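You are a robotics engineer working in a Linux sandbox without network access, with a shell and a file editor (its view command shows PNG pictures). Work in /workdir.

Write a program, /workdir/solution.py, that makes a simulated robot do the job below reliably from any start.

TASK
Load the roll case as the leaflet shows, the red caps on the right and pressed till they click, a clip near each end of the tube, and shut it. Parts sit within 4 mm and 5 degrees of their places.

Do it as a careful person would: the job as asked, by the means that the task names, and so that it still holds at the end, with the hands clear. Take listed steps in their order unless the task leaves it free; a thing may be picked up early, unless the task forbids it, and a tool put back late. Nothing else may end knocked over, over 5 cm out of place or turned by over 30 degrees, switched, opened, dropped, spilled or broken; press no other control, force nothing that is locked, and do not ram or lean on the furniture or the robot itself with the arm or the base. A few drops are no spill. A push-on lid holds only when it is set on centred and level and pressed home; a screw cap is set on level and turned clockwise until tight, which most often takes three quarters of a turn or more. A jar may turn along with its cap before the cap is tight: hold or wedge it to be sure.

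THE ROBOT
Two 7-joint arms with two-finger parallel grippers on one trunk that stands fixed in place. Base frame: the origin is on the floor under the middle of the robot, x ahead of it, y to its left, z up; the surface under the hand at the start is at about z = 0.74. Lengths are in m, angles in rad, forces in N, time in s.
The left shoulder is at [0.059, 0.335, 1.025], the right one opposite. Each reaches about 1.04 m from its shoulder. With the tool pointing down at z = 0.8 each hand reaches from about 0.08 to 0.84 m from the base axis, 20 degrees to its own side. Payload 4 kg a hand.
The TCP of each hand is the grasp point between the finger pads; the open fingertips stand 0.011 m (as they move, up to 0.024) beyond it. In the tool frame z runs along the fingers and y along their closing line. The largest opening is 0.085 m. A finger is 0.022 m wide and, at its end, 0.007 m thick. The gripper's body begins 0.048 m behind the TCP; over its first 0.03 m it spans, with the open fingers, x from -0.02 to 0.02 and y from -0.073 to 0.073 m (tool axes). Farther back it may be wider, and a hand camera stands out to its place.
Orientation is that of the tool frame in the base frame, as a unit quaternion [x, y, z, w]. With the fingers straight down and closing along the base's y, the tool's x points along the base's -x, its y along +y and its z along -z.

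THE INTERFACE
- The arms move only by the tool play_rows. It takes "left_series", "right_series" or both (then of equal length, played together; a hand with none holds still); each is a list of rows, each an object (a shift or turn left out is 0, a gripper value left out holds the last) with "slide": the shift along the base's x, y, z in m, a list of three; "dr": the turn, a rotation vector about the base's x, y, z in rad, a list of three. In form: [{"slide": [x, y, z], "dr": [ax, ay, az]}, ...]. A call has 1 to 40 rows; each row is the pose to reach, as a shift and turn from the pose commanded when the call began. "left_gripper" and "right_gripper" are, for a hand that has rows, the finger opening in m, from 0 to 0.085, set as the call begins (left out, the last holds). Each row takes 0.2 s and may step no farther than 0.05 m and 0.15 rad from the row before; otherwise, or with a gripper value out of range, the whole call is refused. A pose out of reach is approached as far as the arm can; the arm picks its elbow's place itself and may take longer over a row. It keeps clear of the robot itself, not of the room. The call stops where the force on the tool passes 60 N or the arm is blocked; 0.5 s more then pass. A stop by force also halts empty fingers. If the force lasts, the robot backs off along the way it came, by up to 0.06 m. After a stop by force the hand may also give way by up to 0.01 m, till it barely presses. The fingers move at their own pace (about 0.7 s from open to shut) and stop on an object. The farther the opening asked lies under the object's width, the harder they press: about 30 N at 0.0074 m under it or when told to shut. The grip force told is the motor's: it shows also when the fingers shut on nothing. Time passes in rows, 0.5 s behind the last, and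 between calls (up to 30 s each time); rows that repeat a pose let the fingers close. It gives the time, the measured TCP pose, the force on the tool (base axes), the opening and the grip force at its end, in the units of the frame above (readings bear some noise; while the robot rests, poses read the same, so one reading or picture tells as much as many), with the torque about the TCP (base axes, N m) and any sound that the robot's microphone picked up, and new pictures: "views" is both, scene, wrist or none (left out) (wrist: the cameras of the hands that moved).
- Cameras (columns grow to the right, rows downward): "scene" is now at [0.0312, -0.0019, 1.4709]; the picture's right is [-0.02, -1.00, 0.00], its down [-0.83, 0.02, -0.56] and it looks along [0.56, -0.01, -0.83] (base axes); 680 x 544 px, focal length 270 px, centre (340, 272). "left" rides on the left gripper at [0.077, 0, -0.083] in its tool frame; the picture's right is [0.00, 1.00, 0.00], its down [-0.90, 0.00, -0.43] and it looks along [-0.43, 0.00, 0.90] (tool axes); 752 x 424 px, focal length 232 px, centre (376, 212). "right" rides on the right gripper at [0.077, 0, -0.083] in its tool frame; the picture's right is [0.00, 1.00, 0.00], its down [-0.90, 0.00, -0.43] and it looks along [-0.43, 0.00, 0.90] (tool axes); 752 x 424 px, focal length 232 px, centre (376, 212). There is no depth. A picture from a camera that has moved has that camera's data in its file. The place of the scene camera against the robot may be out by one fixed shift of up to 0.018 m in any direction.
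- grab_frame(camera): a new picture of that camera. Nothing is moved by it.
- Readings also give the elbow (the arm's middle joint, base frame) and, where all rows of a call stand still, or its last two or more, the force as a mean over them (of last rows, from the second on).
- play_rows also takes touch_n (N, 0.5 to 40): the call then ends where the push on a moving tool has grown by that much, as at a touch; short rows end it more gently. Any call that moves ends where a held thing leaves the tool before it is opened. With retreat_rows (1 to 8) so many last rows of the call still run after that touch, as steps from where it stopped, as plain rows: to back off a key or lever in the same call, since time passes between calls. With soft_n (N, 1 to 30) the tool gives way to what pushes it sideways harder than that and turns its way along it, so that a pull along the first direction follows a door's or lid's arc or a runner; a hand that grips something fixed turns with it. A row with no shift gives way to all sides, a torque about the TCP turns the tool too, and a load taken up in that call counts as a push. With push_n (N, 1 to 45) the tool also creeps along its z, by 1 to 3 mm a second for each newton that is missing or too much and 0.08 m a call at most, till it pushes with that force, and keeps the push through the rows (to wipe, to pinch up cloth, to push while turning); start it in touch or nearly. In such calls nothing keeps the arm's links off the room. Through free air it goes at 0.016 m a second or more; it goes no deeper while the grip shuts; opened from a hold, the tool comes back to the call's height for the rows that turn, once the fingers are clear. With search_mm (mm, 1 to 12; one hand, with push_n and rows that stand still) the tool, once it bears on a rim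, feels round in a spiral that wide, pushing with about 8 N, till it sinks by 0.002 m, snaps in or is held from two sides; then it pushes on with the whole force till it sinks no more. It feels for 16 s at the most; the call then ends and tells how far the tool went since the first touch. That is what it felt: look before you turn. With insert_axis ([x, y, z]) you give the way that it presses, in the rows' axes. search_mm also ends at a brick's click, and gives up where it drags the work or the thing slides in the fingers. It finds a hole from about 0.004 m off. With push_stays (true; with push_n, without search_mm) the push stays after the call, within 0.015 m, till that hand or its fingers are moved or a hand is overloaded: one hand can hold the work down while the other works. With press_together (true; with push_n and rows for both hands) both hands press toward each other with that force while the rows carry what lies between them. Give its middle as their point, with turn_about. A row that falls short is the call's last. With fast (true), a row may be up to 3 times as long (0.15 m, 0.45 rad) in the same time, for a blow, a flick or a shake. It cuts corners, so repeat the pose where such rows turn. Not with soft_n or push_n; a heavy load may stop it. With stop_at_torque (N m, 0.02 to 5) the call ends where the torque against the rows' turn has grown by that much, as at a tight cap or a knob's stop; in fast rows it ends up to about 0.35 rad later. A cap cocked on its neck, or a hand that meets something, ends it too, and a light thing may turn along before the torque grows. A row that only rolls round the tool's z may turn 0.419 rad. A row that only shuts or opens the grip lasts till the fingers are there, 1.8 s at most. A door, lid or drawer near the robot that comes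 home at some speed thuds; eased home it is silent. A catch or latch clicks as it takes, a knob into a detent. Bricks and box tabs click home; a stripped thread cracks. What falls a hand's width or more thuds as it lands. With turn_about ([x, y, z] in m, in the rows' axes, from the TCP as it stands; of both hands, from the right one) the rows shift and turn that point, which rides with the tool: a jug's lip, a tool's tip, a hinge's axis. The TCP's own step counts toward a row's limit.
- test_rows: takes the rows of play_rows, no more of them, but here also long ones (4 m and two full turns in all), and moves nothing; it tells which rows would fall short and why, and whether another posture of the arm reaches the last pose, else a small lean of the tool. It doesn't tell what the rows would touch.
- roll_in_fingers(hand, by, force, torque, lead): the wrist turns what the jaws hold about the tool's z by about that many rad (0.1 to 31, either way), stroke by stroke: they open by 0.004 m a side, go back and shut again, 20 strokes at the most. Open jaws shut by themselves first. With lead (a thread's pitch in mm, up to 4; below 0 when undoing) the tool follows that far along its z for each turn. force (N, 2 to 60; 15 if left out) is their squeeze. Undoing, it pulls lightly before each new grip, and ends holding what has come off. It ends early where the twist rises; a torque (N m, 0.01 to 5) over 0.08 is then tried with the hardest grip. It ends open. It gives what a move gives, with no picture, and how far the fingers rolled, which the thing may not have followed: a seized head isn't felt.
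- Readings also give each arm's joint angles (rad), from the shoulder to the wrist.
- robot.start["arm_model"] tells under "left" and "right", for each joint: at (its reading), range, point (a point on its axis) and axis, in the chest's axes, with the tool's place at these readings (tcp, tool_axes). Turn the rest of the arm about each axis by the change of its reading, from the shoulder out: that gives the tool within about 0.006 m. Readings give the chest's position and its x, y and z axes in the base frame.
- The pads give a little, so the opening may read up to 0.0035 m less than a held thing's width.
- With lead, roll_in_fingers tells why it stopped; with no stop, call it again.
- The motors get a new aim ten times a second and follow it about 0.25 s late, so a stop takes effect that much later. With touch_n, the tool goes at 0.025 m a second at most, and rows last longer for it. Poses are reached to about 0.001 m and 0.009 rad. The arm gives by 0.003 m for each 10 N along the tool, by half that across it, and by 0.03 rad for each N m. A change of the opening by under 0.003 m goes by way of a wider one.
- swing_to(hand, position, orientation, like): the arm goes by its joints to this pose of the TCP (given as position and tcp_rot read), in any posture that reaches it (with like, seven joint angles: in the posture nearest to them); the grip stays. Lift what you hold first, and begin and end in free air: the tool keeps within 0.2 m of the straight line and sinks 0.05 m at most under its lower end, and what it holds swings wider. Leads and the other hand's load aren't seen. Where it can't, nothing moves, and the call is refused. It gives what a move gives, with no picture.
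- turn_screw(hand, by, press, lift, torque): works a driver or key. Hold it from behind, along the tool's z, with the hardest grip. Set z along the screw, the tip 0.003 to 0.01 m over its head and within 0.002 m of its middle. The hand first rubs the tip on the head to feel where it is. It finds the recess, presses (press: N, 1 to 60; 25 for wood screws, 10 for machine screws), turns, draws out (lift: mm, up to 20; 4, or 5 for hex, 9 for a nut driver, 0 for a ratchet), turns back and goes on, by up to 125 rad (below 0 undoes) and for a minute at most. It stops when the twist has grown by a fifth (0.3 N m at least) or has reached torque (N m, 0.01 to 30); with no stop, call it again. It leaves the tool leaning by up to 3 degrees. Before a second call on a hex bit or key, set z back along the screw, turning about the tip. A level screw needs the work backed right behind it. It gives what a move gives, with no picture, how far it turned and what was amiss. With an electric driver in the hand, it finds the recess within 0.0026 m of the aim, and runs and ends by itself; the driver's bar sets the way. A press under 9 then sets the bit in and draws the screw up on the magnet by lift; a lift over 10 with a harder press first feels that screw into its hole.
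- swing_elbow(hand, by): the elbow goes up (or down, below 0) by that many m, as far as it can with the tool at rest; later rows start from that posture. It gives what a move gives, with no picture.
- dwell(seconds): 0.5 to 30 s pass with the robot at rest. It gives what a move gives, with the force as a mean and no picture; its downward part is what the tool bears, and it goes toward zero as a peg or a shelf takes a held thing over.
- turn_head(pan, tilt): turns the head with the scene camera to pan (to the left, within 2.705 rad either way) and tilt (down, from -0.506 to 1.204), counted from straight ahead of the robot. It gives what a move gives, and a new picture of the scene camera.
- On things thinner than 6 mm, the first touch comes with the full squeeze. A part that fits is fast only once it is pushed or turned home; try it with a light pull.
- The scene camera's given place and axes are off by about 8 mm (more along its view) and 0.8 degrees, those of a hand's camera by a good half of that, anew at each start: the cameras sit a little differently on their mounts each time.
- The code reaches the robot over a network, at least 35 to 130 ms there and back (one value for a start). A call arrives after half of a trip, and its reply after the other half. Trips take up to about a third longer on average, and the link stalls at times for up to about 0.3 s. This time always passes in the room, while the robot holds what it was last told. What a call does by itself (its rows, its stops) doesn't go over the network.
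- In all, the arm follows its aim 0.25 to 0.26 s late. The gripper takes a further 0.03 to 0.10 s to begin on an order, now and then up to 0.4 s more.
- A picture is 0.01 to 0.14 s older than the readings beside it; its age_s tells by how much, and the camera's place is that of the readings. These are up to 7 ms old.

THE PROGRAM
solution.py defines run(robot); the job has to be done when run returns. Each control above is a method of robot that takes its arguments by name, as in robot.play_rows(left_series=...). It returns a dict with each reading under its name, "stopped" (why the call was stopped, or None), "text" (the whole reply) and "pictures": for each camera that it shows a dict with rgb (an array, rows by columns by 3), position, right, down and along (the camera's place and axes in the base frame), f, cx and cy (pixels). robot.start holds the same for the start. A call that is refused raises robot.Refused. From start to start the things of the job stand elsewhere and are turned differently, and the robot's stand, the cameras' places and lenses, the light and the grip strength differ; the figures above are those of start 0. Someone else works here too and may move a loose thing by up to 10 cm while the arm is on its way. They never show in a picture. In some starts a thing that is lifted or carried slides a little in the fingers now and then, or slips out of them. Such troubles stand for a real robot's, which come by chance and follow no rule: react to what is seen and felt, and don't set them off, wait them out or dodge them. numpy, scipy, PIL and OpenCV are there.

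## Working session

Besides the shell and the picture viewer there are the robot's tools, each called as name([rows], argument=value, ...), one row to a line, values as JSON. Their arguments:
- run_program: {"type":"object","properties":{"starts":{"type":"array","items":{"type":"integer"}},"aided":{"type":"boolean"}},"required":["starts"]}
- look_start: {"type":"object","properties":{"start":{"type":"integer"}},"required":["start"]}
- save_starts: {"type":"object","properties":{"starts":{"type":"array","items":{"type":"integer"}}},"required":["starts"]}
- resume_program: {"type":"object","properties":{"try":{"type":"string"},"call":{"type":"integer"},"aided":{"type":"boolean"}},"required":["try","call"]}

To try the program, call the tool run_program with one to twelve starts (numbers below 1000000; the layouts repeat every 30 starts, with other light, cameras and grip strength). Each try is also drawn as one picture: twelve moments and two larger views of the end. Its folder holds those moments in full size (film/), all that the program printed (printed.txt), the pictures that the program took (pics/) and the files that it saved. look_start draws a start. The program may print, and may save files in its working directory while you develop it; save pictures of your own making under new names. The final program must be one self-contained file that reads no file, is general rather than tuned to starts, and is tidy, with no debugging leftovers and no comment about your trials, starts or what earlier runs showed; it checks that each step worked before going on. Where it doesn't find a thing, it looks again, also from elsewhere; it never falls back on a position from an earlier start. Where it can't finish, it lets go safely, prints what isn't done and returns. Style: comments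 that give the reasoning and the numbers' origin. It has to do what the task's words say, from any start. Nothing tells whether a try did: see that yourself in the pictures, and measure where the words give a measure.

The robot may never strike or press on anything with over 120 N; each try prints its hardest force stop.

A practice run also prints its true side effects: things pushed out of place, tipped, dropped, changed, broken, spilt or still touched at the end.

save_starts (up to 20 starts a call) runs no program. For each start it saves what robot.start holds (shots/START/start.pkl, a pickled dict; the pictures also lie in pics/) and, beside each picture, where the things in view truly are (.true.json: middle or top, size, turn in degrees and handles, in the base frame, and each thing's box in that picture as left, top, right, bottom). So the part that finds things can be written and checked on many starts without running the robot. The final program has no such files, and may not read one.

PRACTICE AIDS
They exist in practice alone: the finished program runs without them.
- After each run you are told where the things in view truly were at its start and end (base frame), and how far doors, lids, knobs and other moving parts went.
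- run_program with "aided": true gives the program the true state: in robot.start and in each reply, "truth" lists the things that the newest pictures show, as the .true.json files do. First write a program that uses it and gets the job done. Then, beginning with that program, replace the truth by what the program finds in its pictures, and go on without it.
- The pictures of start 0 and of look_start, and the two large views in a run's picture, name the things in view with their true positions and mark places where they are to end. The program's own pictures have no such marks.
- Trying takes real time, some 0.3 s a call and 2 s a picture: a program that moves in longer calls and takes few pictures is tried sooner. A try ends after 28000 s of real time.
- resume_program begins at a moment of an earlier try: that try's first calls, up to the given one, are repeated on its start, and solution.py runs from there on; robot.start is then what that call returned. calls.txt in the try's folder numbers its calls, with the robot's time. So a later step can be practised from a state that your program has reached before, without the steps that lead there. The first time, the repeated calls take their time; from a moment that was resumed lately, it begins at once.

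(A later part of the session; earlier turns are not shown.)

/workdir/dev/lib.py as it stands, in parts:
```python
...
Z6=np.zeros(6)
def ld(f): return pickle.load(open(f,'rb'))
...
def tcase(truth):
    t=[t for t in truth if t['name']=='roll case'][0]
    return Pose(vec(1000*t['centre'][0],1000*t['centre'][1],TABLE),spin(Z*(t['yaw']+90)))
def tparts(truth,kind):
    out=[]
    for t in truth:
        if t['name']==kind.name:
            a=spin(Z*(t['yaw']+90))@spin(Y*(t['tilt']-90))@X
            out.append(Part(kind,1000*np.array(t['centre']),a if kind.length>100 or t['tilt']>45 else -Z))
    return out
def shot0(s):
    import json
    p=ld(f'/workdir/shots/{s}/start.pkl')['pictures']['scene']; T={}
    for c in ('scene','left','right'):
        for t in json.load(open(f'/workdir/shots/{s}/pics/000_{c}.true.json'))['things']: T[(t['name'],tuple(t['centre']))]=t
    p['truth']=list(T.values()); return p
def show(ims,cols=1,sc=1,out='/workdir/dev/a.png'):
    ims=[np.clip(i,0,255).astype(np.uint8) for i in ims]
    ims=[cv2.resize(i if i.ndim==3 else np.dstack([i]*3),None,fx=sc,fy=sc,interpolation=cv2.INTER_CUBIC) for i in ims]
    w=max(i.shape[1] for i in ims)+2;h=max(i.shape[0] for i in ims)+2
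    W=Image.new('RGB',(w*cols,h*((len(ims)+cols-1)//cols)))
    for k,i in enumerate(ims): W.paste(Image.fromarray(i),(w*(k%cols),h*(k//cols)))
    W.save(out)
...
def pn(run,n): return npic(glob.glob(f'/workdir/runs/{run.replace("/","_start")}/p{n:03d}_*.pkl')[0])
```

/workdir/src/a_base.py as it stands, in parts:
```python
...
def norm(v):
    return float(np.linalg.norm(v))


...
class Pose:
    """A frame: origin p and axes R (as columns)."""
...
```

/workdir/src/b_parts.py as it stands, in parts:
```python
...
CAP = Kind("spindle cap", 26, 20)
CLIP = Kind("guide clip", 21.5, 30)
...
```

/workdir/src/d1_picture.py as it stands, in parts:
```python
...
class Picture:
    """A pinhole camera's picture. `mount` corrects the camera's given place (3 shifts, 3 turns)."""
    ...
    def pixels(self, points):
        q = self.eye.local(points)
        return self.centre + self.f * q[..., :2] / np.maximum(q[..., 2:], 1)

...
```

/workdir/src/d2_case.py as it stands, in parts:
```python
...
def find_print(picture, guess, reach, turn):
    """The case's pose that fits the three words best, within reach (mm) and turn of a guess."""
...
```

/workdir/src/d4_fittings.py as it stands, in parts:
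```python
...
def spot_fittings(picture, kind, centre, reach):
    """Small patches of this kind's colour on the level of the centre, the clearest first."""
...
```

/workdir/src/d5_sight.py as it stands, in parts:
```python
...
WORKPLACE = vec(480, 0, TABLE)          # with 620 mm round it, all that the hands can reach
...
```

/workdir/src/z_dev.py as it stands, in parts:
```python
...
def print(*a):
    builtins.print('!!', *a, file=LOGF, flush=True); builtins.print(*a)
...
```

```bash
cd /workdir; sed -n '736,816p' runs/038_start104/log.txt | grep '^r' | cut -c1-52,88-200 | sed -n '3,40p'; sed -n '855,928p' runs/038_start104/log.txt | grep '^r' | cut -c1-52,88-200 | sed -n '5,26p'; python - <<'E'
exec(open('/workdir/dev/lib.py').read())
ims=[]
for n in (82,83,84,88,89,90):
    p=pn('038/104',n); q=min(tparts(p.truth,CAP),key=lambda q:norm(q.p-[415,-20,757])); u,v=p.pixels(q.p).astype(int); ims.append(cv2.getRectSubPix(p.rgb,(90,80),(float(u),float(v))))
show(ims,3,3.5)
E
```

```text
r #720  910.1 [442. -30. 852.] F[-0.3, 0.7, -0.3] g8, -1.2] s25
r #721 swing_elbow 911.7 [442. -30. 852.] F[-0.2, 0., 0.8, 1.4, -1.5] s47
r #722  913.5 [440. -17. 856.] F[0.5, 0.6, 0.5] g85.-2.1] s39
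r #723  915.4 [440.  -5. 858.] F[0.3, -0.6, -0.9] g8, -2.8] s29
r #724 swing_elbow 917.0 [439.  -6. 858.] F[0.8, -0.2, 0.5, 1.5, -2.8] s31
r #725  918.5 [436.   4. 858.] F[0.8, 0.1, -1.1] g85 -3.1] s10
r #726 swing_elbow 921.4 [437.   4. 858.] F[0.3, -0., -0.6, 1.6, -2.5] s-45
r #727  922.4 [426. -11. 803.] F[-0.2, -0.2, 0.3] g3, -2.4] s-46
r #728  923.4 [424. -12. 806.] F[-0.8, -0.3, -0.3] g4, -2.4] s-46
r #730  926.0 [418. -22. 778.] F[1.4, 0.2, -0.1] g36 -2.4] s-46
r #731  926.9 [418. -22. 778.] F[0.0, 0.1, -1.5] g26 -2.4] s-45
r #732  927.9 [415. -24. 869.] F[-1.2, -0.3, -0.7] g5, -2.4] s-45 HOLD ndle cap [-6.8  0.1 19.4] t89
r #734  929.7 [451. -59. 875.] F[0.3, -0.2, 0.1] g26 -1.7] s-33 HOLD ndle cap [-7.2 -0.4 19.6] t78
r #735  931.5 [485. -96. 885.] F[0.8, -0.1, -0.4] g2, -1.0] s-23 HOLD ndle cap [-6.5  0.  19.5] t67
r #736  933.4 [ 520. -135.  893.] F[-0.2, -1.0, -0.1 1.1, -0.2] s-14 HOLD ndle cap [-7.2 -0.1 19.8] t66
r #737  935.2 [ 553. -172.  901.] F[-0.4, 0.6, -0.8]1.0, 0.6] s-6 HOLD ndle cap [-7.1 -0.6 19.7] t76
r #738  936.9 [ 587. -212.  910.] F[1.3, 0.1, -0.1] 1.0, 1.4] s2 HOLD ndle cap [-6.8  0.2 19.8] t88
r #739  938.1 [ 602. -176.  862.] F[0.1, 0.4, -0.7] 0.8, 1.5] s5 HOLD ndle cap [-7.6  0.4 20.1] t89
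r #740 swing_elbow 941.0 [ 601. -176.  861.] F[-0.6, 1.5, 0.6, 0.9, 0.7] s47 HOLD ndle cap [-7.2 -0.  20.2] t89
r #742  946.1 [ 599. -173.  803.] F[-0.2, 0.9, -0.2] 0.8, 0.7] s46 HOLD ndle cap [-6.4 -0.1 19.7] t89
r #748  956.8 [ 605. -173.  800.] F[-0.4, -0.7, -0.6, 0.8, 0.7] s46 HOLD ndle cap [-7.1  0.1 19.2] t89
r #749  957.7 [ 606. -173.  800.] F[-0.7, -0.5, -0.4, 0.8, 0.7] s45 HOLD ndle cap [-7.3  0.1 20.1] t89
r #750  958.7 [ 605. -173.  802.] F[-0.5, -0.2, -0.1, 0.8, 0.7] s46 HOLD ndle cap [-7.3 -0.1 19.6] t89
r #751  959.5 [ 605. -173.  802.] F[0.8, -0.3, -0.1] 0.8, 0.7] s46 HOLD ndle cap [-7.2 -0.1 19.5] t89
r #752  961.4 [ 610. -156.  803.] F[-1.7, -0.8, 1.4] 0.8, 0.7] s46 HOLD ndle cap [-7.1  0.2 19.7] t89 stopped in row 1 (right hand): the force on the tool changed by
r #753  962.3 [ 610. -156.  803.] F[-3.6, -3.8, 3.7] 0.8, 0.7] s46 HOLD ndle cap [-7.4  0.1 20.3] t89
r #754  963.3 [ 610. -156.  803.] F[-6.7, -8.8, 5.7] 0.8, 0.7] s46 HOLD ndle cap [-7.1  0.  19.3] t89
r #755  964.2 [ 610. -156.  803.] F[-6.3, -12.1, 5.9, 0.8, 0.7] s46 HOLD ndle cap [-7.1  0.1 19.5] t89
r #756  965.2 [ 610. -158.  802.] F[-1.0, 0.1, 0.8] 0.8, 0.7] s46 HOLD ndle cap [-7.3  0.4 19.6] t89
r #757  966.3 [ 605. -173.  802.] F[-0.1, -0.3, 0.5] 0.8, 0.7] s46 HOLD ndle cap [-7.3 -0.3 20.2] t89
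r #758  967.1 [ 606. -173.  804.] F[-1.0, -0.6, 0.1] 0.8, 0.7] s46 HOLD ndle cap [-7.4 -0.6 20.1] t89
r #759  969.0 [ 608. -154.  804.] F[-0.7, -1.0, -0.1, 0.8, 0.7] s45 HOLD ndle cap [-6.9 -0.3 20.2] t89 stopped in row 1 (right hand): the force on the tool changed b
r #760  970.0 [ 608. -155.  805.] F[-1.8, -3.2, 0.4] 0.8, 0.7] s46 HOLD ndle cap [-6.7 -0.5 19.6] t90
r #761  970.9 [ 608. -154.  805.] F[-3.2, -6.9, 2.6] 0.8, 0.7] s46 HOLD ndle cap [-6.8 -0.6 19.7] t89
r #762  971.9 [ 608. -154.  805.] F[-5.1, -10.4, 3.9, 0.8, 0.7] s47 HOLD ndle cap [-6.8 -0.5 19.7] t89
r #763  972.7 [ 608. -157.  806.] F[0.5, -0.3, -0.2] 0.8, 0.7] s46 HOLD ndle cap [-7.2 -0.4 19.5] t89
r #764  973.9 [ 604. -173.  803.] F[-0.8, 0.3, 0.5] 0.8, 0.7] s45 HOLD ndle cap [-7.3  0.5 20.1] t89
r #765  974.6 [ 605. -173.  798.] F[-0.4, -0.9, 0.8] 0.8, 0.7] s46 HOLD ndle cap [-7.3  0.2 19.8] t89
r #836  1067.0 [406. -29. 805.] F[0.1, -0.5, 0.5] g38, -1.1] s53
r #838  1069.0 [412. -23. 783.] F[0.9, -1.2, 0.5] g38, -1.1] s53 stopped in row 1 (right hand): the force on the tool changed by as much as was asked; the commanded 
r #839  1069.7 [412. -24. 785.] F[0.3, 0.3, -0.5] g38, -1.1] s52
r #840  1070.7 [412. -24. 785.] F[0.2, -0.5, 0.0] g28, -1.1] s52
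r #841  1071.7 [414. -23. 876.] F[-0.5, 0.2, -0.5] g.9, -0.8] s54 HOLD ndle cap [-4.9 -0.1 28.6] t89
r #843  1072.9 [ 491. -107.  897.] F[0.3, -0.8, -0.4, 1.0, -0.2] s67 HOLD ndle cap [-4.2 -0.  29.3] t89
r #844  1074.7 [ 600. -184.  871.] F[-0.2, 0.2, -1.0, 1.2, 0.4] s79 HOLD ndle cap [-4.3 -0.3 28.6] t89
r #845 swing_elbow 1076.6 [ 600. -183.  872.] F[0.0, 1.5, 0.6, 0.9, 0.7] s48 HOLD ndle cap [-5.   0.1 28.8] t89
r #847  1081.0 [ 601. -179.  812.] F[-0.2, -0.1, 0.1, 0.8, 0.7] s47 HOLD ndle cap [-3.7  0.5 29. ] t89
r #853  1090.2 [ 604. -176.  810.] F[-0.6, -0.6, -0.7, 0.8, 0.7] s47 HOLD ndle cap [-4.8 -0.2 28.8] t89
r #854  1091.2 [ 604. -176.  810.] F[0.2, 0.0, -0.3] 0.8, 0.7] s47 HOLD ndle cap [-4.9 -0.2 28.8] t89
r #855  1092.1 [ 603. -177.  810.] F[0.3, -0.5, -1.0, 0.8, 0.7] s48 HOLD ndle cap [-4.2  0.5 28.5] t89
r #856  1092.9 [ 603. -177.  810.] F[0.4, 0.6, -0.3] 0.8, 0.7] s48 HOLD ndle cap [-4.1  0.4 28.5] t89
r #857  1094.6 [ 609. -156.  810.] F[-2.3, -8.9, 1.5, 0.8, 0.7] s46 HOLD ndle cap [-4.7  0.8 28.9] t90
r #858  1095.5 [ 609. -154.  809.] F[-2.6, -10.4, 0.7, 0.8, 0.7] s46 HOLD ndle cap [-4.5  0.5 29.4] t89
r #859  1096.5 [ 609. -154.  809.] F[-2.5, -14.8, 1.7, 0.8, 0.7] s45 HOLD ndle cap [-4.5  0.5 29.3] t89
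r #860  1097.5 [ 609. -154.  809.] F[-6.1, -18.3, 4.7, 0.8, 0.7] s46 HOLD ndle cap [-4.5  0.5 29.4] t90
r #861  1098.2 [ 608. -158.  809.] F[-1.4, -4.1, 1.5, 0.8, 0.7] s46 HOLD ndle cap [-4.9  0.5 29.4] t90
r #862  1099.6 [ 602. -176.  811.] F[-0.4, 0.9, 0.9] 0.8, 0.7] s47 HOLD ndle cap [-4.9 -0.3 29.2] t89
r #863  1100.4 [ 602. -178.  812.] F[0.2, -0.5, -0.1, 0.8, 0.7] s46 HOLD ndle cap [-4.8 -0.4 29.4] t89
r #864  1102.0 [ 608. -155.  813.] F[-1.8, -7.5, 1.9, 0.8, 0.7] s44 HOLD ndle cap [-5.7 -0.3 29.5] t93
r #865  1103.0 [ 608. -154.  813.] F[-2.4, -8.9, 0.5, 0.8, 0.7] s45 HOLD ndle cap [-5.7  0.6 29.5] t93
```

View /workdir/dev/a.png

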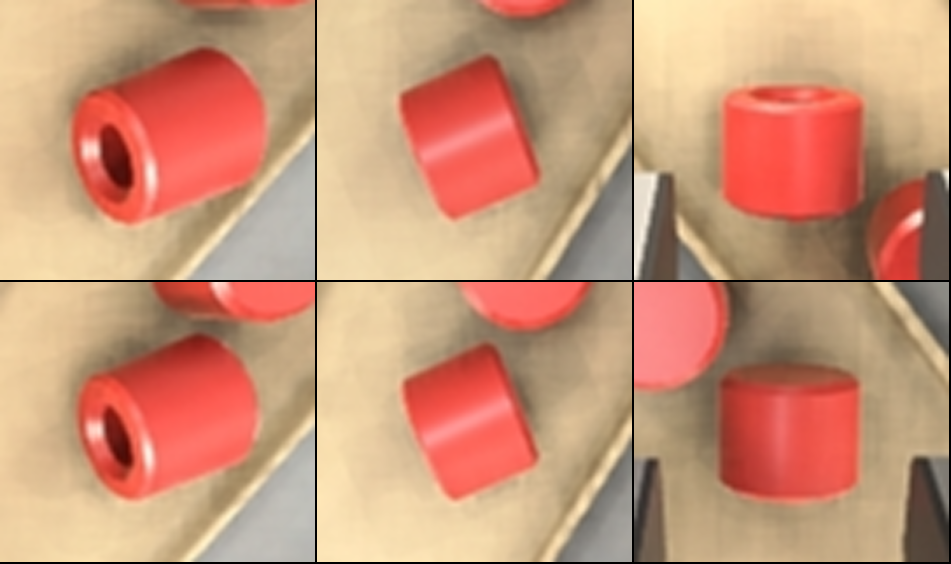

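save_starts(starts=[219,220,221,222,223,224,225,226,227,228,229,230,231,232,233,234,235,236,237,238])

```text
shots/219: start.pkl, pics/000_scene.true.json, pics/000_right.true.json, pics/000_left.true.json
shots/220: start.pkl, pics/000_scene.true.json, pics/000_right.true.json, pics/000_left.true.json
shots/221: start.pkl, pics/000_scene.true.json, pics/000_right.true.json, pics/000_left.true.json
shots/222: start.pkl, pics/000_scene.true.json, pics/000_right.true.json, pics/000_left.true.json
shots/223: start.pkl, pics/000_scene.true.json, pics/000_right.true.json, pics/000_left.true.json
shots/224: start.pkl, pics/000_scene.true.json, pics/000_right.true.json, pics/000_left.true.json
shots/225: start.pkl, pics/000_scene.true.json, pics/000_right.true.json, pics/000_left.true.json
shots/226: start.pkl, pics/000_scene.true.json, pics/000_right.true.json, pics/000_left.true.json
shots/227: start.pkl, pics/000_scene.true.json, pics/000_right.true.json, pics/000_left.true.json
shots/228: start.pkl, pics/000_scene.true.json, pics/000_right.true.json, pics/000_left.true.json
shots/229: start.pkl, pics/000_scene.true.json, pics/000_right.true.json, pics/000_left.true.json
shots/230: start.pkl, pics/000_scene.true.json, pics/000_right.true.json, pics/000_left.true.json
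shots/231: start.pkl, pics/000_scene.true.json, pics/000_right.true.json, pics/000_left.true.json
shots/232: start.pkl, pics/000_scene.true.json, pics/000_right.true.json, pics/000_left.true.json
shots/233: start.pkl, pics/000_scene.true.json, pics/000_right.true.json, pics/000_left.true.json
shots/234: start.pkl, pics/000_scene.true.json, pics/000_right.true.json, pics/000_left.true.json
shots/235: start.pkl, pics/000_scene.true.json, pics/000_right.true.json, pics/000_left.true.json
shots/236: start.pkl, pics/000_scene.true.json, pics/000_right.true.json, pics/000_left.true.json
shots/237: start.pkl, pics/000_scene.true.json, pics/000_right.true.json, pics/000_left.true.json
shots/238: start.pkl, pics/000_scene.true.json, pics/000_right.true.json, pics/000_left.true.json
```

save_starts(starts=[239,240,241,242,243,244,245,246,247,248,249,250,251,252,253,254,255,256,257,258])

```text
shots/239: start.pkl, pics/000_scene.true.json, pics/000_right.true.json, pics/000_left.true.json
shots/240: start.pkl, pics/000_scene.true.json, pics/000_right.true.json, pics/000_left.true.json
shots/241: start.pkl, pics/000_scene.true.json, pics/000_right.true.json, pics/000_left.true.json
shots/242: start.pkl, pics/000_scene.true.json, pics/000_right.true.json, pics/000_left.true.json
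shots/243: start.pkl, pics/000_scene.true.json, pics/000_right.true.json, pics/000_left.true.json
shots/244: start.pkl, pics/000_scene.true.json, pics/000_right.true.json, pics/000_left.true.json
shots/245: start.pkl, pics/000_scene.true.json, pics/000_right.true.json, pics/000_left.true.json
shots/246: start.pkl, pics/000_scene.true.json, pics/000_right.true.json, pics/000_left.true.json
shots/247: start.pkl, pics/000_scene.true.json, pics/000_right.true.json, pics/000_left.true.json
shots/248: start.pkl, pics/000_scene.true.json, pics/000_right.true.json, pics/000_left.true.json
shots/249: start.pkl, pics/000_scene.true.json, pics/000_right.true.json, pics/000_left.true.json
shots/250: start.pkl, pics/000_scene.true.json, pics/000_right.true.json, pics/000_left.true.json
shots/251: start.pkl, pics/000_scene.true.json, pics/000_right.true.json, pics/000_left.true.json
shots/252: start.pkl, pics/000_scene.true.json, pics/000_right.true.json, pics/000_left.true.json
shots/253: start.pkl, pics/000_scene.true.json, pics/000_right.true.json, pics/000_left.true.json
shots/254: start.pkl, pics/000_scene.true.json, pics/000_right.true.json, pics/000_left.true.json
shots/255: start.pkl, pics/000_scene.true.json, pics/000_right.true.json, pics/000_left.true.json
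shots/256: start.pkl, pics/000_scene.true.json, pics/000_right.true.json, pics/000_left.true.json
shots/257: start.pkl, pics/000_scene.true.json, pics/000_right.true.json, pics/000_left.true.json
shots/258: start.pkl, pics/000_scene.true.json, pics/000_right.true.json, pics/000_left.true.json
```

save_starts(starts=[259,260,261,262,263,264,265,266,267,268,269,270,271,272,273,274,275,276,277,278])

```text
shots/259: start.pkl, pics/000_scene.true.json, pics/000_right.true.json, pics/000_left.true.json
shots/260: start.pkl, pics/000_scene.true.json, pics/000_right.true.json, pics/000_left.true.json
shots/261: start.pkl, pics/000_scene.true.json, pics/000_right.true.json, pics/000_left.true.json
shots/262: start.pkl, pics/000_scene.true.json, pics/000_right.true.json, pics/000_left.true.json
shots/263: start.pkl, pics/000_scene.true.json, pics/000_right.true.json, pics/000_left.true.json
shots/264: start.pkl, pics/000_scene.true.json, pics/000_right.true.json, pics/000_left.true.json
shots/265: start.pkl, pics/000_scene.true.json, pics/000_right.true.json, pics/000_left.true.json
shots/266: start.pkl, pics/000_scene.true.json, pics/000_right.true.json, pics/000_left.true.json
shots/267: start.pkl, pics/000_scene.true.json, pics/000_right.true.json, pics/000_left.true.json
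shots/268: start.pkl, pics/000_scene.true.json, pics/000_right.true.json, pics/000_left.true.json
shots/269: start.pkl, pics/000_scene.true.json, pics/000_right.true.json, pics/000_left.true.json
shots/270: start.pkl, pics/000_scene.true.json, pics/000_right.true.json, pics/000_left.true.json
shots/271: start.pkl, pics/000_scene.true.json, pics/000_right.true.json, pics/000_left.true.json
shots/272: start.pkl, pics/000_scene.true.json, pics/000_right.true.json, pics/000_left.true.json
shots/273: start.pkl, pics/000_scene.true.json, pics/000_right.true.json, pics/000_left.true.json
shots/274: start.pkl, pics/000_scene.true.json, pics/000_right.true.json, pics/000_left.true.json
shots/275: start.pkl, pics/000_scene.true.json, pics/000_right.true.json, pics/000_left.true.json
shots/276: start.pkl, pics/000_scene.true.json, pics/000_right.true.json, pics/000_left.true.json
shots/277: start.pkl, pics/000_scene.true.json, pics/000_right.true.json, pics/000_left.true.json
shots/278: start.pkl, pics/000_scene.true.json, pics/000_right.true.json, pics/000_left.true.json
```

save_starts(starts=[279,280,281,282,283,284,285,286,287,288,289,290,291,292,293,294,295,296,297,298])

```text
shots/279: start.pkl, pics/000_scene.true.json, pics/000_right.true.json, pics/000_left.true.json
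shots/280: start.pkl, pics/000_scene.true.json, pics/000_right.true.json, pics/000_left.true.json
shots/281: start.pkl, pics/000_scene.true.json, pics/000_right.true.json, pics/000_left.true.json
shots/282: start.pkl, pics/000_scene.true.json, pics/000_right.true.json, pics/000_left.true.json
shots/283: start.pkl, pics/000_scene.true.json, pics/000_right.true.json, pics/000_left.true.json
shots/284: start.pkl, pics/000_scene.true.json, pics/000_right.true.json, pics/000_left.true.json
shots/285: start.pkl, pics/000_scene.true.json, pics/000_right.true.json, pics/000_left.true.json
shots/286: start.pkl, pics/000_scene.true.json, pics/000_right.true.json, pics/000_left.true.json
shots/287: start.pkl, pics/000_scene.true.json, pics/000_right.true.json, pics/000_left.true.json
shots/288: start.pkl, pics/000_scene.true.json, pics/000_right.true.json, pics/000_left.true.json
shots/289: start.pkl, pics/000_scene.true.json, pics/000_right.true.json, pics/000_left.true.json
shots/290: start.pkl, pics/000_scene.true.json, pics/000_right.true.json, pics/000_left.true.json
shots/291: start.pkl, pics/000_scene.true.json, pics/000_right.true.json, pics/000_left.true.json
shots/292: start.pkl, pics/000_scene.true.json, pics/000_right.true.json, pics/000_left.true.json
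shots/293: start.pkl, pics/000_scene.true.json, pics/000_right.true.json, pics/000_left.true.json
shots/294: start.pkl, pics/000_scene.true.json, pics/000_right.true.json, pics/000_left.true.json
shots/295: start.pkl, pics/000_scene.true.json, pics/000_right.true.json, pics/000_left.true.json
shots/296: start.pkl, pics/000_scene.true.json, pics/000_right.true.json, pics/000_left.true.json
shots/297: start.pkl, pics/000_scene.true.json, pics/000_right.true.json, pics/000_left.true.json
shots/298: start.pkl, pics/000_scene.true.json, pics/000_right.true.json, pics/000_left.true.json
```

save_starts(starts=[299,300,301,302,303,304,305,306,307,308,309,310,311,312,313,314,315,316,317,318])

```text
shots/299: start.pkl, pics/000_scene.true.json, pics/000_right.true.json, pics/000_left.true.json
shots/300: start.pkl, pics/000_scene.true.json, pics/000_right.true.json, pics/000_left.true.json
shots/301: start.pkl, pics/000_scene.true.json, pics/000_right.true.json, pics/000_left.true.json
shots/302: start.pkl, pics/000_scene.true.json, pics/000_right.true.json, pics/000_left.true.json
shots/303: start.pkl, pics/000_scene.true.json, pics/000_right.true.json, pics/000_left.true.json
shots/304: start.pkl, pics/000_scene.true.json, pics/000_right.true.json, pics/000_left.true.json
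shots/305: start.pkl, pics/000_scene.true.json, pics/000_right.true.json, pics/000_left.true.json
shots/306: start.pkl, pics/000_scene.true.json, pics/000_right.true.json, pics/000_left.true.json
shots/307: start.pkl, pics/000_scene.true.json, pics/000_right.true.json, pics/000_left.true.json
shots/308: start.pkl, pics/000_scene.true.json, pics/000_right.true.json, pics/000_left.true.json
shots/309: start.pkl, pics/000_scene.true.json, pics/000_right.true.json, pics/000_left.true.json
shots/310: start.pkl, pics/000_scene.true.json, pics/000_right.true.json, pics/000_left.true.json
shots/311: start.pkl, pics/000_scene.true.json, pics/000_right.true.json, pics/000_left.true.json
shots/312: start.pkl, pics/000_scene.true.json, pics/000_right.true.json, pics/000_left.true.json
shots/313: start.pkl, pics/000_scene.true.json, pics/000_right.true.json, pics/000_left.true.json
shots/314: start.pkl, pics/000_scene.true.json, pics/000_right.true.json, pics/000_left.true.json
shots/315: start.pkl, pics/000_scene.true.json, pics/000_right.true.json, pics/000_left.true.json
shots/316: start.pkl, pics/000_scene.true.json, pics/000_right.true.json, pics/000_left.true.json
shots/317: start.pkl, pics/000_scene.true.json, pics/000_right.true.json, pics/000_left.true.json
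shots/318: start.pkl, pics/000_scene.true.json, pics/000_right.true.json, pics/000_left.true.json
```

```bash
cd /workdir; cat > dev/t38.py <<'E'
exec(open('/workdir/dev/lib.py').read())
from multiprocessing import Pool
def one(s):
    P=ld(f'/workdir/shots/{s}/start.pkl')['pictures']; F={}
    for c in ('scene','left','right'):
        im=P[c]['rgb'].astype(np.float32); g=im.mean(2); m=im.mean((0,1))
        hi=g-cv2.GaussianBlur(g,(0,0),1); mid=cv2.GaussianBlur(g,(0,0),1.5)-cv2.GaussianBlur(g,(0,0),4)
        F[c]=dict(mean=g.mean(),sharp=np.percentile(abs(hi),99)/np.percentile(abs(mid),99),noise=np.median(abs(hi)),br=m[2]/m[0],mag=(m[0]+m[2])/2/m[1],f=P[c]['f'])
    sh=shot0(s); p=Picture(sh,Z6); T=sh['truth']; out={}
    try: out['case']=norm(find_print(p,Pose(WORKPLACE,np.eye(3)),260,40).p-tcase(T).p)
    except Trouble: out['case']=999
    for k in (CAP,CLIP):
        f=spot_fittings(p,k,WORKPLACE+Z*15,560); t=tparts(T,k)
        out[k.name[-4:]]=[round(float(max([g.score for g in f if norm(g.p-q.p)<35],default=0)),2) for q in t]
    return s,F,out
with Pool(2) as P: R=P.map(one,[103]+list(range(200,319)))
pickle.dump(R,open('/workdir/dev/scan.pkl','wb'))
for key in ('mean','sharp','noise','br','mag','f'):
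    for cams in (('scene',),('left','right')):
        v=sorted((round(float(F[c][key]),2),f'{s}{c[0]}') for s,F,_ in R for c in cams); print(key,cams[0],v[:3],v[len(v)//2][0],v[-4:])
print(sorted((round(o['case']),s) for s,_,o in R)[-8:])
for k in (' cap','clip'): print(k,sorted((min(o[k]),s,o[k]) for s,_,o in R if o[k])[:10])
E
python dev/t38.py
```

```text
mean scene [(90.73, '203s'), (94.13, '272s'), (100.6, '302s')] 121.63 [(148.04, '285s'), (149.53, '287s'), (163.43, '241s'), (178.02, '206s')]
mean left [(82.04, '234l'), (83.9, '272l'), (85.53, '303l')] 107.96 [(141.03, '274l'), (147.84, '242l'), (150.18, '306r'), (177.28, '103l')]
sharp scene [(0.72, '244s'), (0.72, '316s'), (0.73, '221s')] 1.03 [(1.58, '274s'), (1.58, '279s'), (1.61, '246s'), (1.61, '313s')]
sharp left [(0.35, '303l'), (0.38, '211r'), (0.39, '218r')] 0.68 [(1.39, '307l'), (1.42, '257l'), (1.49, '252l'), (1.54, '239l')]
noise scene [(0.56, '227s'), (0.57, '221s'), (0.58, '211s')] 0.64 [(0.73, '255s'), (0.75, '295s'), (0.76, '241s'), (0.84, '265s')]
noise left [(0.56, '250r'), (0.56, '273l'), (0.58, '220r')] 0.69 [(0.9, '235r'), (0.91, '280r'), (0.96, '306r'), (1.07, '103l')]
br scene [(0.77, '239s'), (0.78, '250s'), (0.79, '220s')] 0.9 [(1.05, '253s'), (1.06, '266s'), (1.08, '234s'), (1.16, '292s')]
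br left [(0.69, '307r'), (0.7, '239r'), (0.71, '256r')] 0.88 [(1.04, '235l'), (1.05, '246l'), (1.08, '266l'), (1.13, '257l')]
mag scene [(0.98, '210s'), (0.98, '247s'), (0.98, '252s')] 1.0 [(1.03, '301s'), (1.03, '304s'), (1.04, '227s'), (1.04, '294s')]
mag left [(0.96, '231r'), (0.96, '232l'), (0.97, '210l')] 1.0 [(1.04, '204l'), (1.04, '239r'), (1.04, '318l'), (1.05, '227r')]
f scene [(253.5, '291s'), (253.7, '304s'), (253.9, '297s')] 293.7 [(347.1, '248s'), (347.5, '233s'), (347.5, '302s'), (350.0, '256s')]
f left [(232.1, '103l'), (232.1, '103r'), (232.1, '200l')] 232.1 [(232.1, '317l'), (232.1, '317r'), (232.1, '318l'), (232.1, '318r')]
[(29, 243), (29, 290), (30, 202), (30, 228), (32, 225), (32, 262), (34, 260), (48, 254)]
 cap [(0.0, 254, [0.0, 0.0, 0.0]), (0.26, 292, [0.26, 0.27, 0.27]), (0.27, 224, [0.27, 0.27, 0.3]), (0.27, 226, [0.27, 0.27, 0.3]), (0.27, 284, [0.27, 0.28, 0.3]), (0.27, 286, [0.27, 0.27, 0.29]), (0.27, 289, [0.27, 0.28, 0.29]), (0.27, 312, [0.27, 0.28, 0.3]), (0.27, 314, [0.27, 0.27, 0.29]), (0.28, 201, [0.28, 0.29, 0.3])]
clip [(0.0, 254, [0.07, 0.0]), (0.2, 220, [0.24, 0.2]), (0.21, 212, [0.24, 0.21]), (0.22, 242, [0.24, 0.22]), (0.22, 279, [0.31, 0.22]), (0.22, 310, [0.24, 0.22]), (0.24, 250, [0.24, 0.28]), (0.24, 299, [0.34, 0.24]), (0.25, 103, [0.31, 0.25]), (0.25, 252, [0.33, 0.25])]
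```

```bash
cd /workdir; ls; ls src src/dev 2>/dev/null; wc -l src/*.py solution.py; cat src/build.sh 2>/dev/null || cat build.sh
```

```text
build.sh
dev
pics
runs
shots
solution.py
src
src_023
start0
src:
a_base.py
b_parts.py
c_hand.py
d1_picture.py
d2_case.py
d3_rods.py
d4_fittings.py
d5_sight.py
d_aided.py
e_job.py
z_dev.py
z_drop.py
z_exp.py
z_resume.py
    78 src/a_base.py
    59 src/b_parts.py
   217 src/c_hand.py
    65 src/d1_picture.py
   134 src/d2_case.py
   137 src/d3_rods.py
   102 src/d4_fittings.py
   228 src/d5_sight.py
   145 src/d_aided.py
   496 src/e_job.py
    97 src/z_dev.py
    16 src/z_drop.py
    23 src/z_exp.py
     7 src/z_resume.py
  1616 solution.py
  3420 total
#!/bin/bash
# build.sh [extra trailer files]
cd /workdir/src; cat a_base.py b_parts.py c_hand.py d1_picture.py d2_case.py d3_rods.py d4_fittings.py d5_sight.py e_job.py "$@" > ../solution.py
python -m pyflakes ../solution.py 2>/dev/null; python -c "import ast;ast.parse(open('/workdir/solution.py').read())"
```

```bash
cd /workdir; ./build.sh z_dev.py; cat src/a_base.py src/b_parts.py src/c_hand.py
```

```text
import math

import cv2
import numpy as np
from scipy import ndimage, optimize
from scipy.spatial.transform import Rotation

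# Lengths are in mm and angles in degrees, except where the robot is spoken to.
TABLE = 740.0
X, Y, Z = np.eye(3)
DOWN = np.diag([-1.0, 1.0, -1.0])       # fingers straight down, closing along the base's y


class Trouble(Exception):
    """A step did not work out. It may be tried again."""


def vec(*values):
    return np.array(values, float)


def norm(v):
    return float(np.linalg.norm(v))


def unit(v):
    return v / norm(v)


def spin(vector):
    """Rotation matrix of a rotation vector in degrees."""
    return Rotation.from_rotvec(np.radians(vector)).as_matrix()


def spin_of(matrix):
    return np.degrees(Rotation.from_matrix(matrix).as_rotvec())


def heading(v):
    return math.degrees(math.atan2(v[1], v[0]))


def across(axis, lean=0.0):
    """Tool axes for gripping a rod from above: x along it, then rolled round it by lean."""
    z = spin(axis * lean) @ unit(axis * axis[2] - Z)
    return np.column_stack([axis, np.cross(z, axis), z])


def round_about(distance, a, b):
    """Shifts to try one after another: none, then this far to six sides in the plane of a and b."""
    return [0 * a] + [distance * (a * math.cos(t) + b * math.sin(t)) for t in np.radians((0, 180, 60, 240, 120, 300))]


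class Pose:
    """A frame: origin p and axes R (as columns)."""

    def __init__(self, p, R):
        self.p, self.R = np.asarray(p, float), R

    def at(self, *xyz):
        return self.p + self.R @ vec(*xyz)

    def world(self, points):
        return self.p + np.asarray(points) @ self.R.T

    def local(self, points):
        return (np.asarray(points) - self.p) @ self.R

    def moved(self, shift):
        return Pose(self.p + shift, self.R)

    def back(self, distance):
        return self.moved(-distance * self.R[:, 2])


def placing(offset, point, R):
    """The tool pose with axes R that brings a spot given in tool axes to a point."""
    return Pose(point - R @ offset, R)


# ---------------------------------------------------------------- the parts
# The case's frame: origin on the table under its middle, x to the hinge, y to the left.

WALL, RIM = 162.0, 68.0                 # outer face and top of the side walls, 5 mm thick
SLOT_Z, CRADLE_Z = 44.0, 36.0           # axis of a spindle in its slots, of a roll in its cradle
POCKET_X, POCKET_Z = -90.0, 51.5        # axis of the tube in its pockets
HINGE, LID, LID_OPEN = vec(112, 0, 68), 227.0, 112.0
CLIP_Y = 113.0                          # the clips' middles in the leaflet's view from above
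HEAD = 14.0                             # length of a spindle's head
FINGER = 23.0                           # nearly shut fingertips stand this far beyond the TCP


class Kind:
    """A sort of part. All are cylinders."""

    def __init__(self, name, width, length):
        self.name, self.width, self.length = name, width, length


PAPER = Kind("parchment roll", 38, 300)
FOIL = Kind("aluminium foil roll", 37, 300)
FILM = Kind("clear film roll", 37, 300)
SPINDLE = Kind("roll spindle", 12, 356)
TUBE = Kind("guide tube", 14, 310)
CAP = Kind("spindle cap", 26, 20)
CLIP = Kind("guide clip", 21.5, 30)
LANES = ((PAPER, 79.0), (FOIL, 21.0), (FILM, -37.0))    # the leaflet's order, and x of the slots


class Part:
    """A cylinder's middle and axis. The axis points to a spindle's tip and a cap's mouth.
    The score tells how clearly it was seen."""

    def __init__(self, kind, p, axis, score=0.0):
        self.kind, self.p, self.axis, self.score = kind, p, axis, score

    def end(self, side=1):
        return self.p + self.axis * side * self.kind.length / 2

    def within(self, frame):
        return Part(self.kind, frame.local(self.p), self.axis @ frame.R)

    def out_of(self, frame):
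        return Part(self.kind, frame.world(self.p), frame.R @ self.axis)

    def toward(self, direction):
        return Part(self.kind, self.p, self.axis * (1 if self.axis @ direction >= 0 else -1), self.score)

    def gripped(self, tool):
        """The part in tool axes, once the flat pads have centred and squared it."""
        return Part(self.kind, tool.local(self.p) * (1, 0, 1), unit(self.axis @ tool.R * (1, 0, 1)))


def carrying(held, p, axis, lean):
    """The tool pose that gives a part held as `held` (tool axes) the middle p and this axis."""
    in_tool = np.column_stack([held.axis, Y, np.cross(held.axis, Y)])
    return placing(held.p, p, across(axis, lean) @ in_tool.T)


# ---------------------------------------------------------------- the arms

POSTURE = vec(-1.5, 0.65, -1.3, 1.4, 0.6, 1.6, 1.5)     # joint angles of either arm when parked


class Hand:
    """One arm with its gripper and camera."""

    def __init__(self, robot, side, reading):
        self.robot, self.side, self.reading = robot, side, reading
        self.sign = 1 if side == "left" else -1
        self.shoulder = vec(59, 335 * self.sign, 1025)
        self.rest = vec(400, 600 * self.sign, 1070)     # out of the other arm's way and the head's sight
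        self.aim = self.pose                # where the tool was last asked to be
        self.mount = np.zeros(6)            # the camera's error on its mount
        self.heard = ""
        self.trail = []                     # while it holds something: its way through free air since the grip

    @property
    def pose(self):
        return Pose(1000 * np.array(self.reading[self.side + "_position"]),
                    Rotation.from_quat(self.reading[self.side + "_tcp_rot"]).as_matrix())

    @property
    def gap(self):
        return 1000 * self.reading[self.side + "_finger_gap"]

    @property
    def force(self):
        return np.array(self.reading[self.side + "_ft_force"])

    @property
    def parked(self):
        return norm(self.aim.p - self.rest) < 5

    def split(self, R):
        """R as (lean, yaw). The last joint allows about 30 degrees of yaw one way and 300
        the other, mirrored between the arms, so the yaw is counted within that range."""
        axis = np.cross(-Z, R[:, 2])
        lean = axis / max(norm(axis), 1e-9) * math.degrees(math.atan2(norm(axis), -R[2, 2]))
        yaw = heading((spin(-lean) @ R @ DOWN)[:, 0])
        return np.append(lean, self.sign * ((self.sign * yaw + 45) % 360 - 45))

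    def path(self, way, step, about):
        """Poses row by row through the waypoints; the spot `about` (tool axes) goes straight."""
        poses, last = [], self.aim
        for goal in way:
            a, b = self.split(last.R), self.split(goal.R)
            p, q = last.world(about), goal.world(about)
            angle = math.radians(norm(b[:3] - a[:3]) + abs(b[3] - a[3]))
            count = math.ceil(max(1, angle / 0.14 - 0.02, (norm(q - p) + angle * norm(about)) / step))
            for share in np.arange(1, count + 1) / count:
                c = a + (b - a) * share
                pose = placing(about, p + (q - p) * share, spin(c[:3]) @ spin(Z * c[3]) @ DOWN)
                poses.append(self.drawn_in(pose, max(200, self.stretch(last), self.stretch(goal))))
            last = goal
        return poses

    def series(self, poses, origin):
        rows, last = [], np.zeros(3)
        for pose in poses:
            turn = spin_of(pose.R @ origin.R.T)
            if norm(turn - last) > 180:     # past half a turn the vector has flipped
                turn -= 360 * unit(turn)
            rows.append({"slide": ((pose.p - origin.p) / 1000).tolist(), "dr": np.radians(turn).tolist()})
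            last = turn
        return {self.side + "_series": rows}

    def play(self, poses, origin, **options):
        """One call of rows. Tells whether it ran to its end."""
        reply = self.robot.play_rows(**self.series(poses, origin), **options)
        self.reading.update(reply)
        self.heard += " ".join(line for line in reply["text"].splitlines() if line.startswith("heard"))
        stop = reply["stopped"] or ""
        if stop or "out of reach" in reply["text"]:
            self.aim = self.pose
            # Fingertips that only rode on a thing are also told that it has left them.
            if "as much as was asked" not in stop and (self.trail or "left the tool" not in stop):
                raise Trouble(f"the {self.side} hand stopped short: {stop or 'out of reach'}")
        if self.trail and self.gap < 4:
            raise Trouble(f"the {self.side} hand has lost what it held")
        return not stop

    def go(self, *way, grip=None, step=45, touch=None, hold=0, about=np.zeros(3)):
        """Move through the waypoints. False if a touch (in N) ended the move early."""
        if norm(self.aim.p - self.pose.p) > 15:     # a stop of the other arm has shifted this one
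            self.aim = self.pose
        poses = self.path(way, step, about)
        poses += poses[-1:] * hold
        options = {} if touch is None else {"touch_n": touch}
        if grip is not None:
            options[self.side + "_gripper"] = grip / 1000
        for first in range(0, len(poses), 20):      # 20 rows keep a call's turn under 180 degrees
            rows = poses[first:first + 20]
            if not self.play(rows, self.aim, **options):
                return False
            self.aim = rows[-1]
        return True

    def grip(self, opening):
        self.go(self.aim, grip=opening)
        self.trail = [] if opening else [self.aim]

    def lift(self, *way):
        self.go(*way)
        self.trail += way

    def settle(self, about=np.zeros(3), within=0.8):
        """Friction in the joints leaves the tool a few mm off; ask again for what is missing.
        The correction stays in force for the moves that follow."""
        goal = self.aim
        for _ in range(4):
            if norm(goal.world(about) - self.pose.world(about)) < within:
                break
            self.aim = self.pose
            self.go(goal, hold=1)

    def stretch(self, pose):
        """How far the wrist, 310 mm behind the TCP, is from the middle of its range (mm).
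        It can be 245 to 735 mm from the shoulder."""
        return abs(norm(pose.back(310).p - self.shoulder) - 490)

    def drawn_in(self, pose, limit=200):
        """The pose, shifted level toward the shoulder if the arm would be stretched too far."""
        out = pose.back(310).p - self.shoulder
        allowed = math.sqrt(max((490 + limit) ** 2 - out[2] ** 2, 0))
        return pose.moved(-unit(out * vec(1, 1, 0)) * max(0.0, norm(out[:2]) - allowed))

    def can(self, *way):
        """Whether the arm can follow the waypoints from where it is."""
        if any(self.stretch(pose) > 232 for pose in way):
            return False
        poses = self.path(way, 150, np.zeros(3))
        poses = [poses[k] for k in np.unique(np.linspace(0, len(poses) - 1, 40).round().astype(int))]
        reply = self.robot.test_rows(**self.series(poses, self.aim))
        return not reply.get(self.side + " hand would fall short")

    def choose(self, ways):
        """The first of several lists of waypoints that the arm can follow."""
        ways = list(ways)
        for way in ways:
            if self.can(*way):
                return way
        self.park()                         # which also sets the arm's posture right
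        for way in ways:
            if self.can(*way):
                return way
        raise Trouble(f"out of the {self.side} hand's reach")

    def rise(self, height=TABLE + 190):
        """The pose straight above the present one at which it is safe to travel."""
        return self.aim.moved(Z * max(0.0, height - self.aim.p[2]))

    def swivel(self):
        """How far the elbow is swung outward from its highest place (degrees), and how far
        that place is above the middle of the elbow's circle (mm)."""
        line = unit(self.pose.back(310).p - self.shoulder)
        out = unit(np.cross(Z, line))
        up = np.cross(line, out)
        elbow = 1000 * np.array(self.reading[self.side + "_elbow"]) - self.shoulder
        return (math.degrees(math.atan2(elbow @ out * self.sign, elbow @ up)),
                math.hypot(elbow @ out, elbow @ up) * up[2])

    def trim_elbow(self):
        """Rows let the elbow drift. Over the top, the shoulder or the wrist turns inside out
        and runs into its stops later, so the elbow is kept some 45 degrees outward."""
        angle, height = self.swivel()
        if 3 < angle < 33 or angle > 70 and self.aim.R[2, 2] < -0.8:
            by = height * (math.cos(math.radians(47)) - math.cos(math.radians(angle)))
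            self.reading.update(self.robot.swing_elbow(hand=self.side, by=by / 1000))

    def travel(self, *way, grip=None):
        """A long move through free air. The elbow drifts about as far as the arm turns round the
        shoulder, so it is trimmed every 20 degrees of that, or every six rows."""
        def bearing(pose):
            return heading(pose.back(310).p - self.shoulder)

        poses = self.path(way, 45, np.zeros(3))
        while poses:
            count = 1
            while count < min(6, len(poses)) and abs(bearing(poses[count]) - bearing(self.aim)) < 20:
                count += 1
            self.trim_elbow()
            self.go(*poses[:count], grip=grip, step=48)
            if self.trail:
                self.trail += poses[:count]
            del poses[:count]
        self.trim_elbow()

    def swing_home(self):
        """Go to the resting place by the joints, which sets the arm's posture right."""
        for yaw in (135, 45, 225):
            pose = Pose(self.rest, spin(Z * yaw * self.sign) @ DOWN)
            try:
                self.reading.update(self.robot.swing_to(
                    hand=self.side, position=(pose.p / 1000).tolist(), like=POSTURE.tolist(),
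                    orientation=Rotation.from_matrix(pose.R).as_quat().tolist()))
            except self.robot.Refused:
                continue
            self.aim = pose
            return

    def park(self):
        if self.swivel()[0] < 3 and self.aim.p[0] < 400:    # rows cannot bring the elbow back over the top
            self.go(self.rise(1020))
            self.swing_home()
        if not self.parked:
            yaw = np.clip(self.sign * self.split(self.aim.R)[3], 0, 230) * self.sign
            try:
                self.travel(self.rise(), Pose(self.rest, spin(Z * yaw) @ DOWN))
            except Trouble:
                pass                        # a joint is at its end; the swing gets round that
        angles = np.array(self.reading[self.side + "_joint angles"])
        if abs(angles - POSTURE)[:6].max() > 0.9 or angles[6] < -2 or not self.parked:
            self.swing_home()
```

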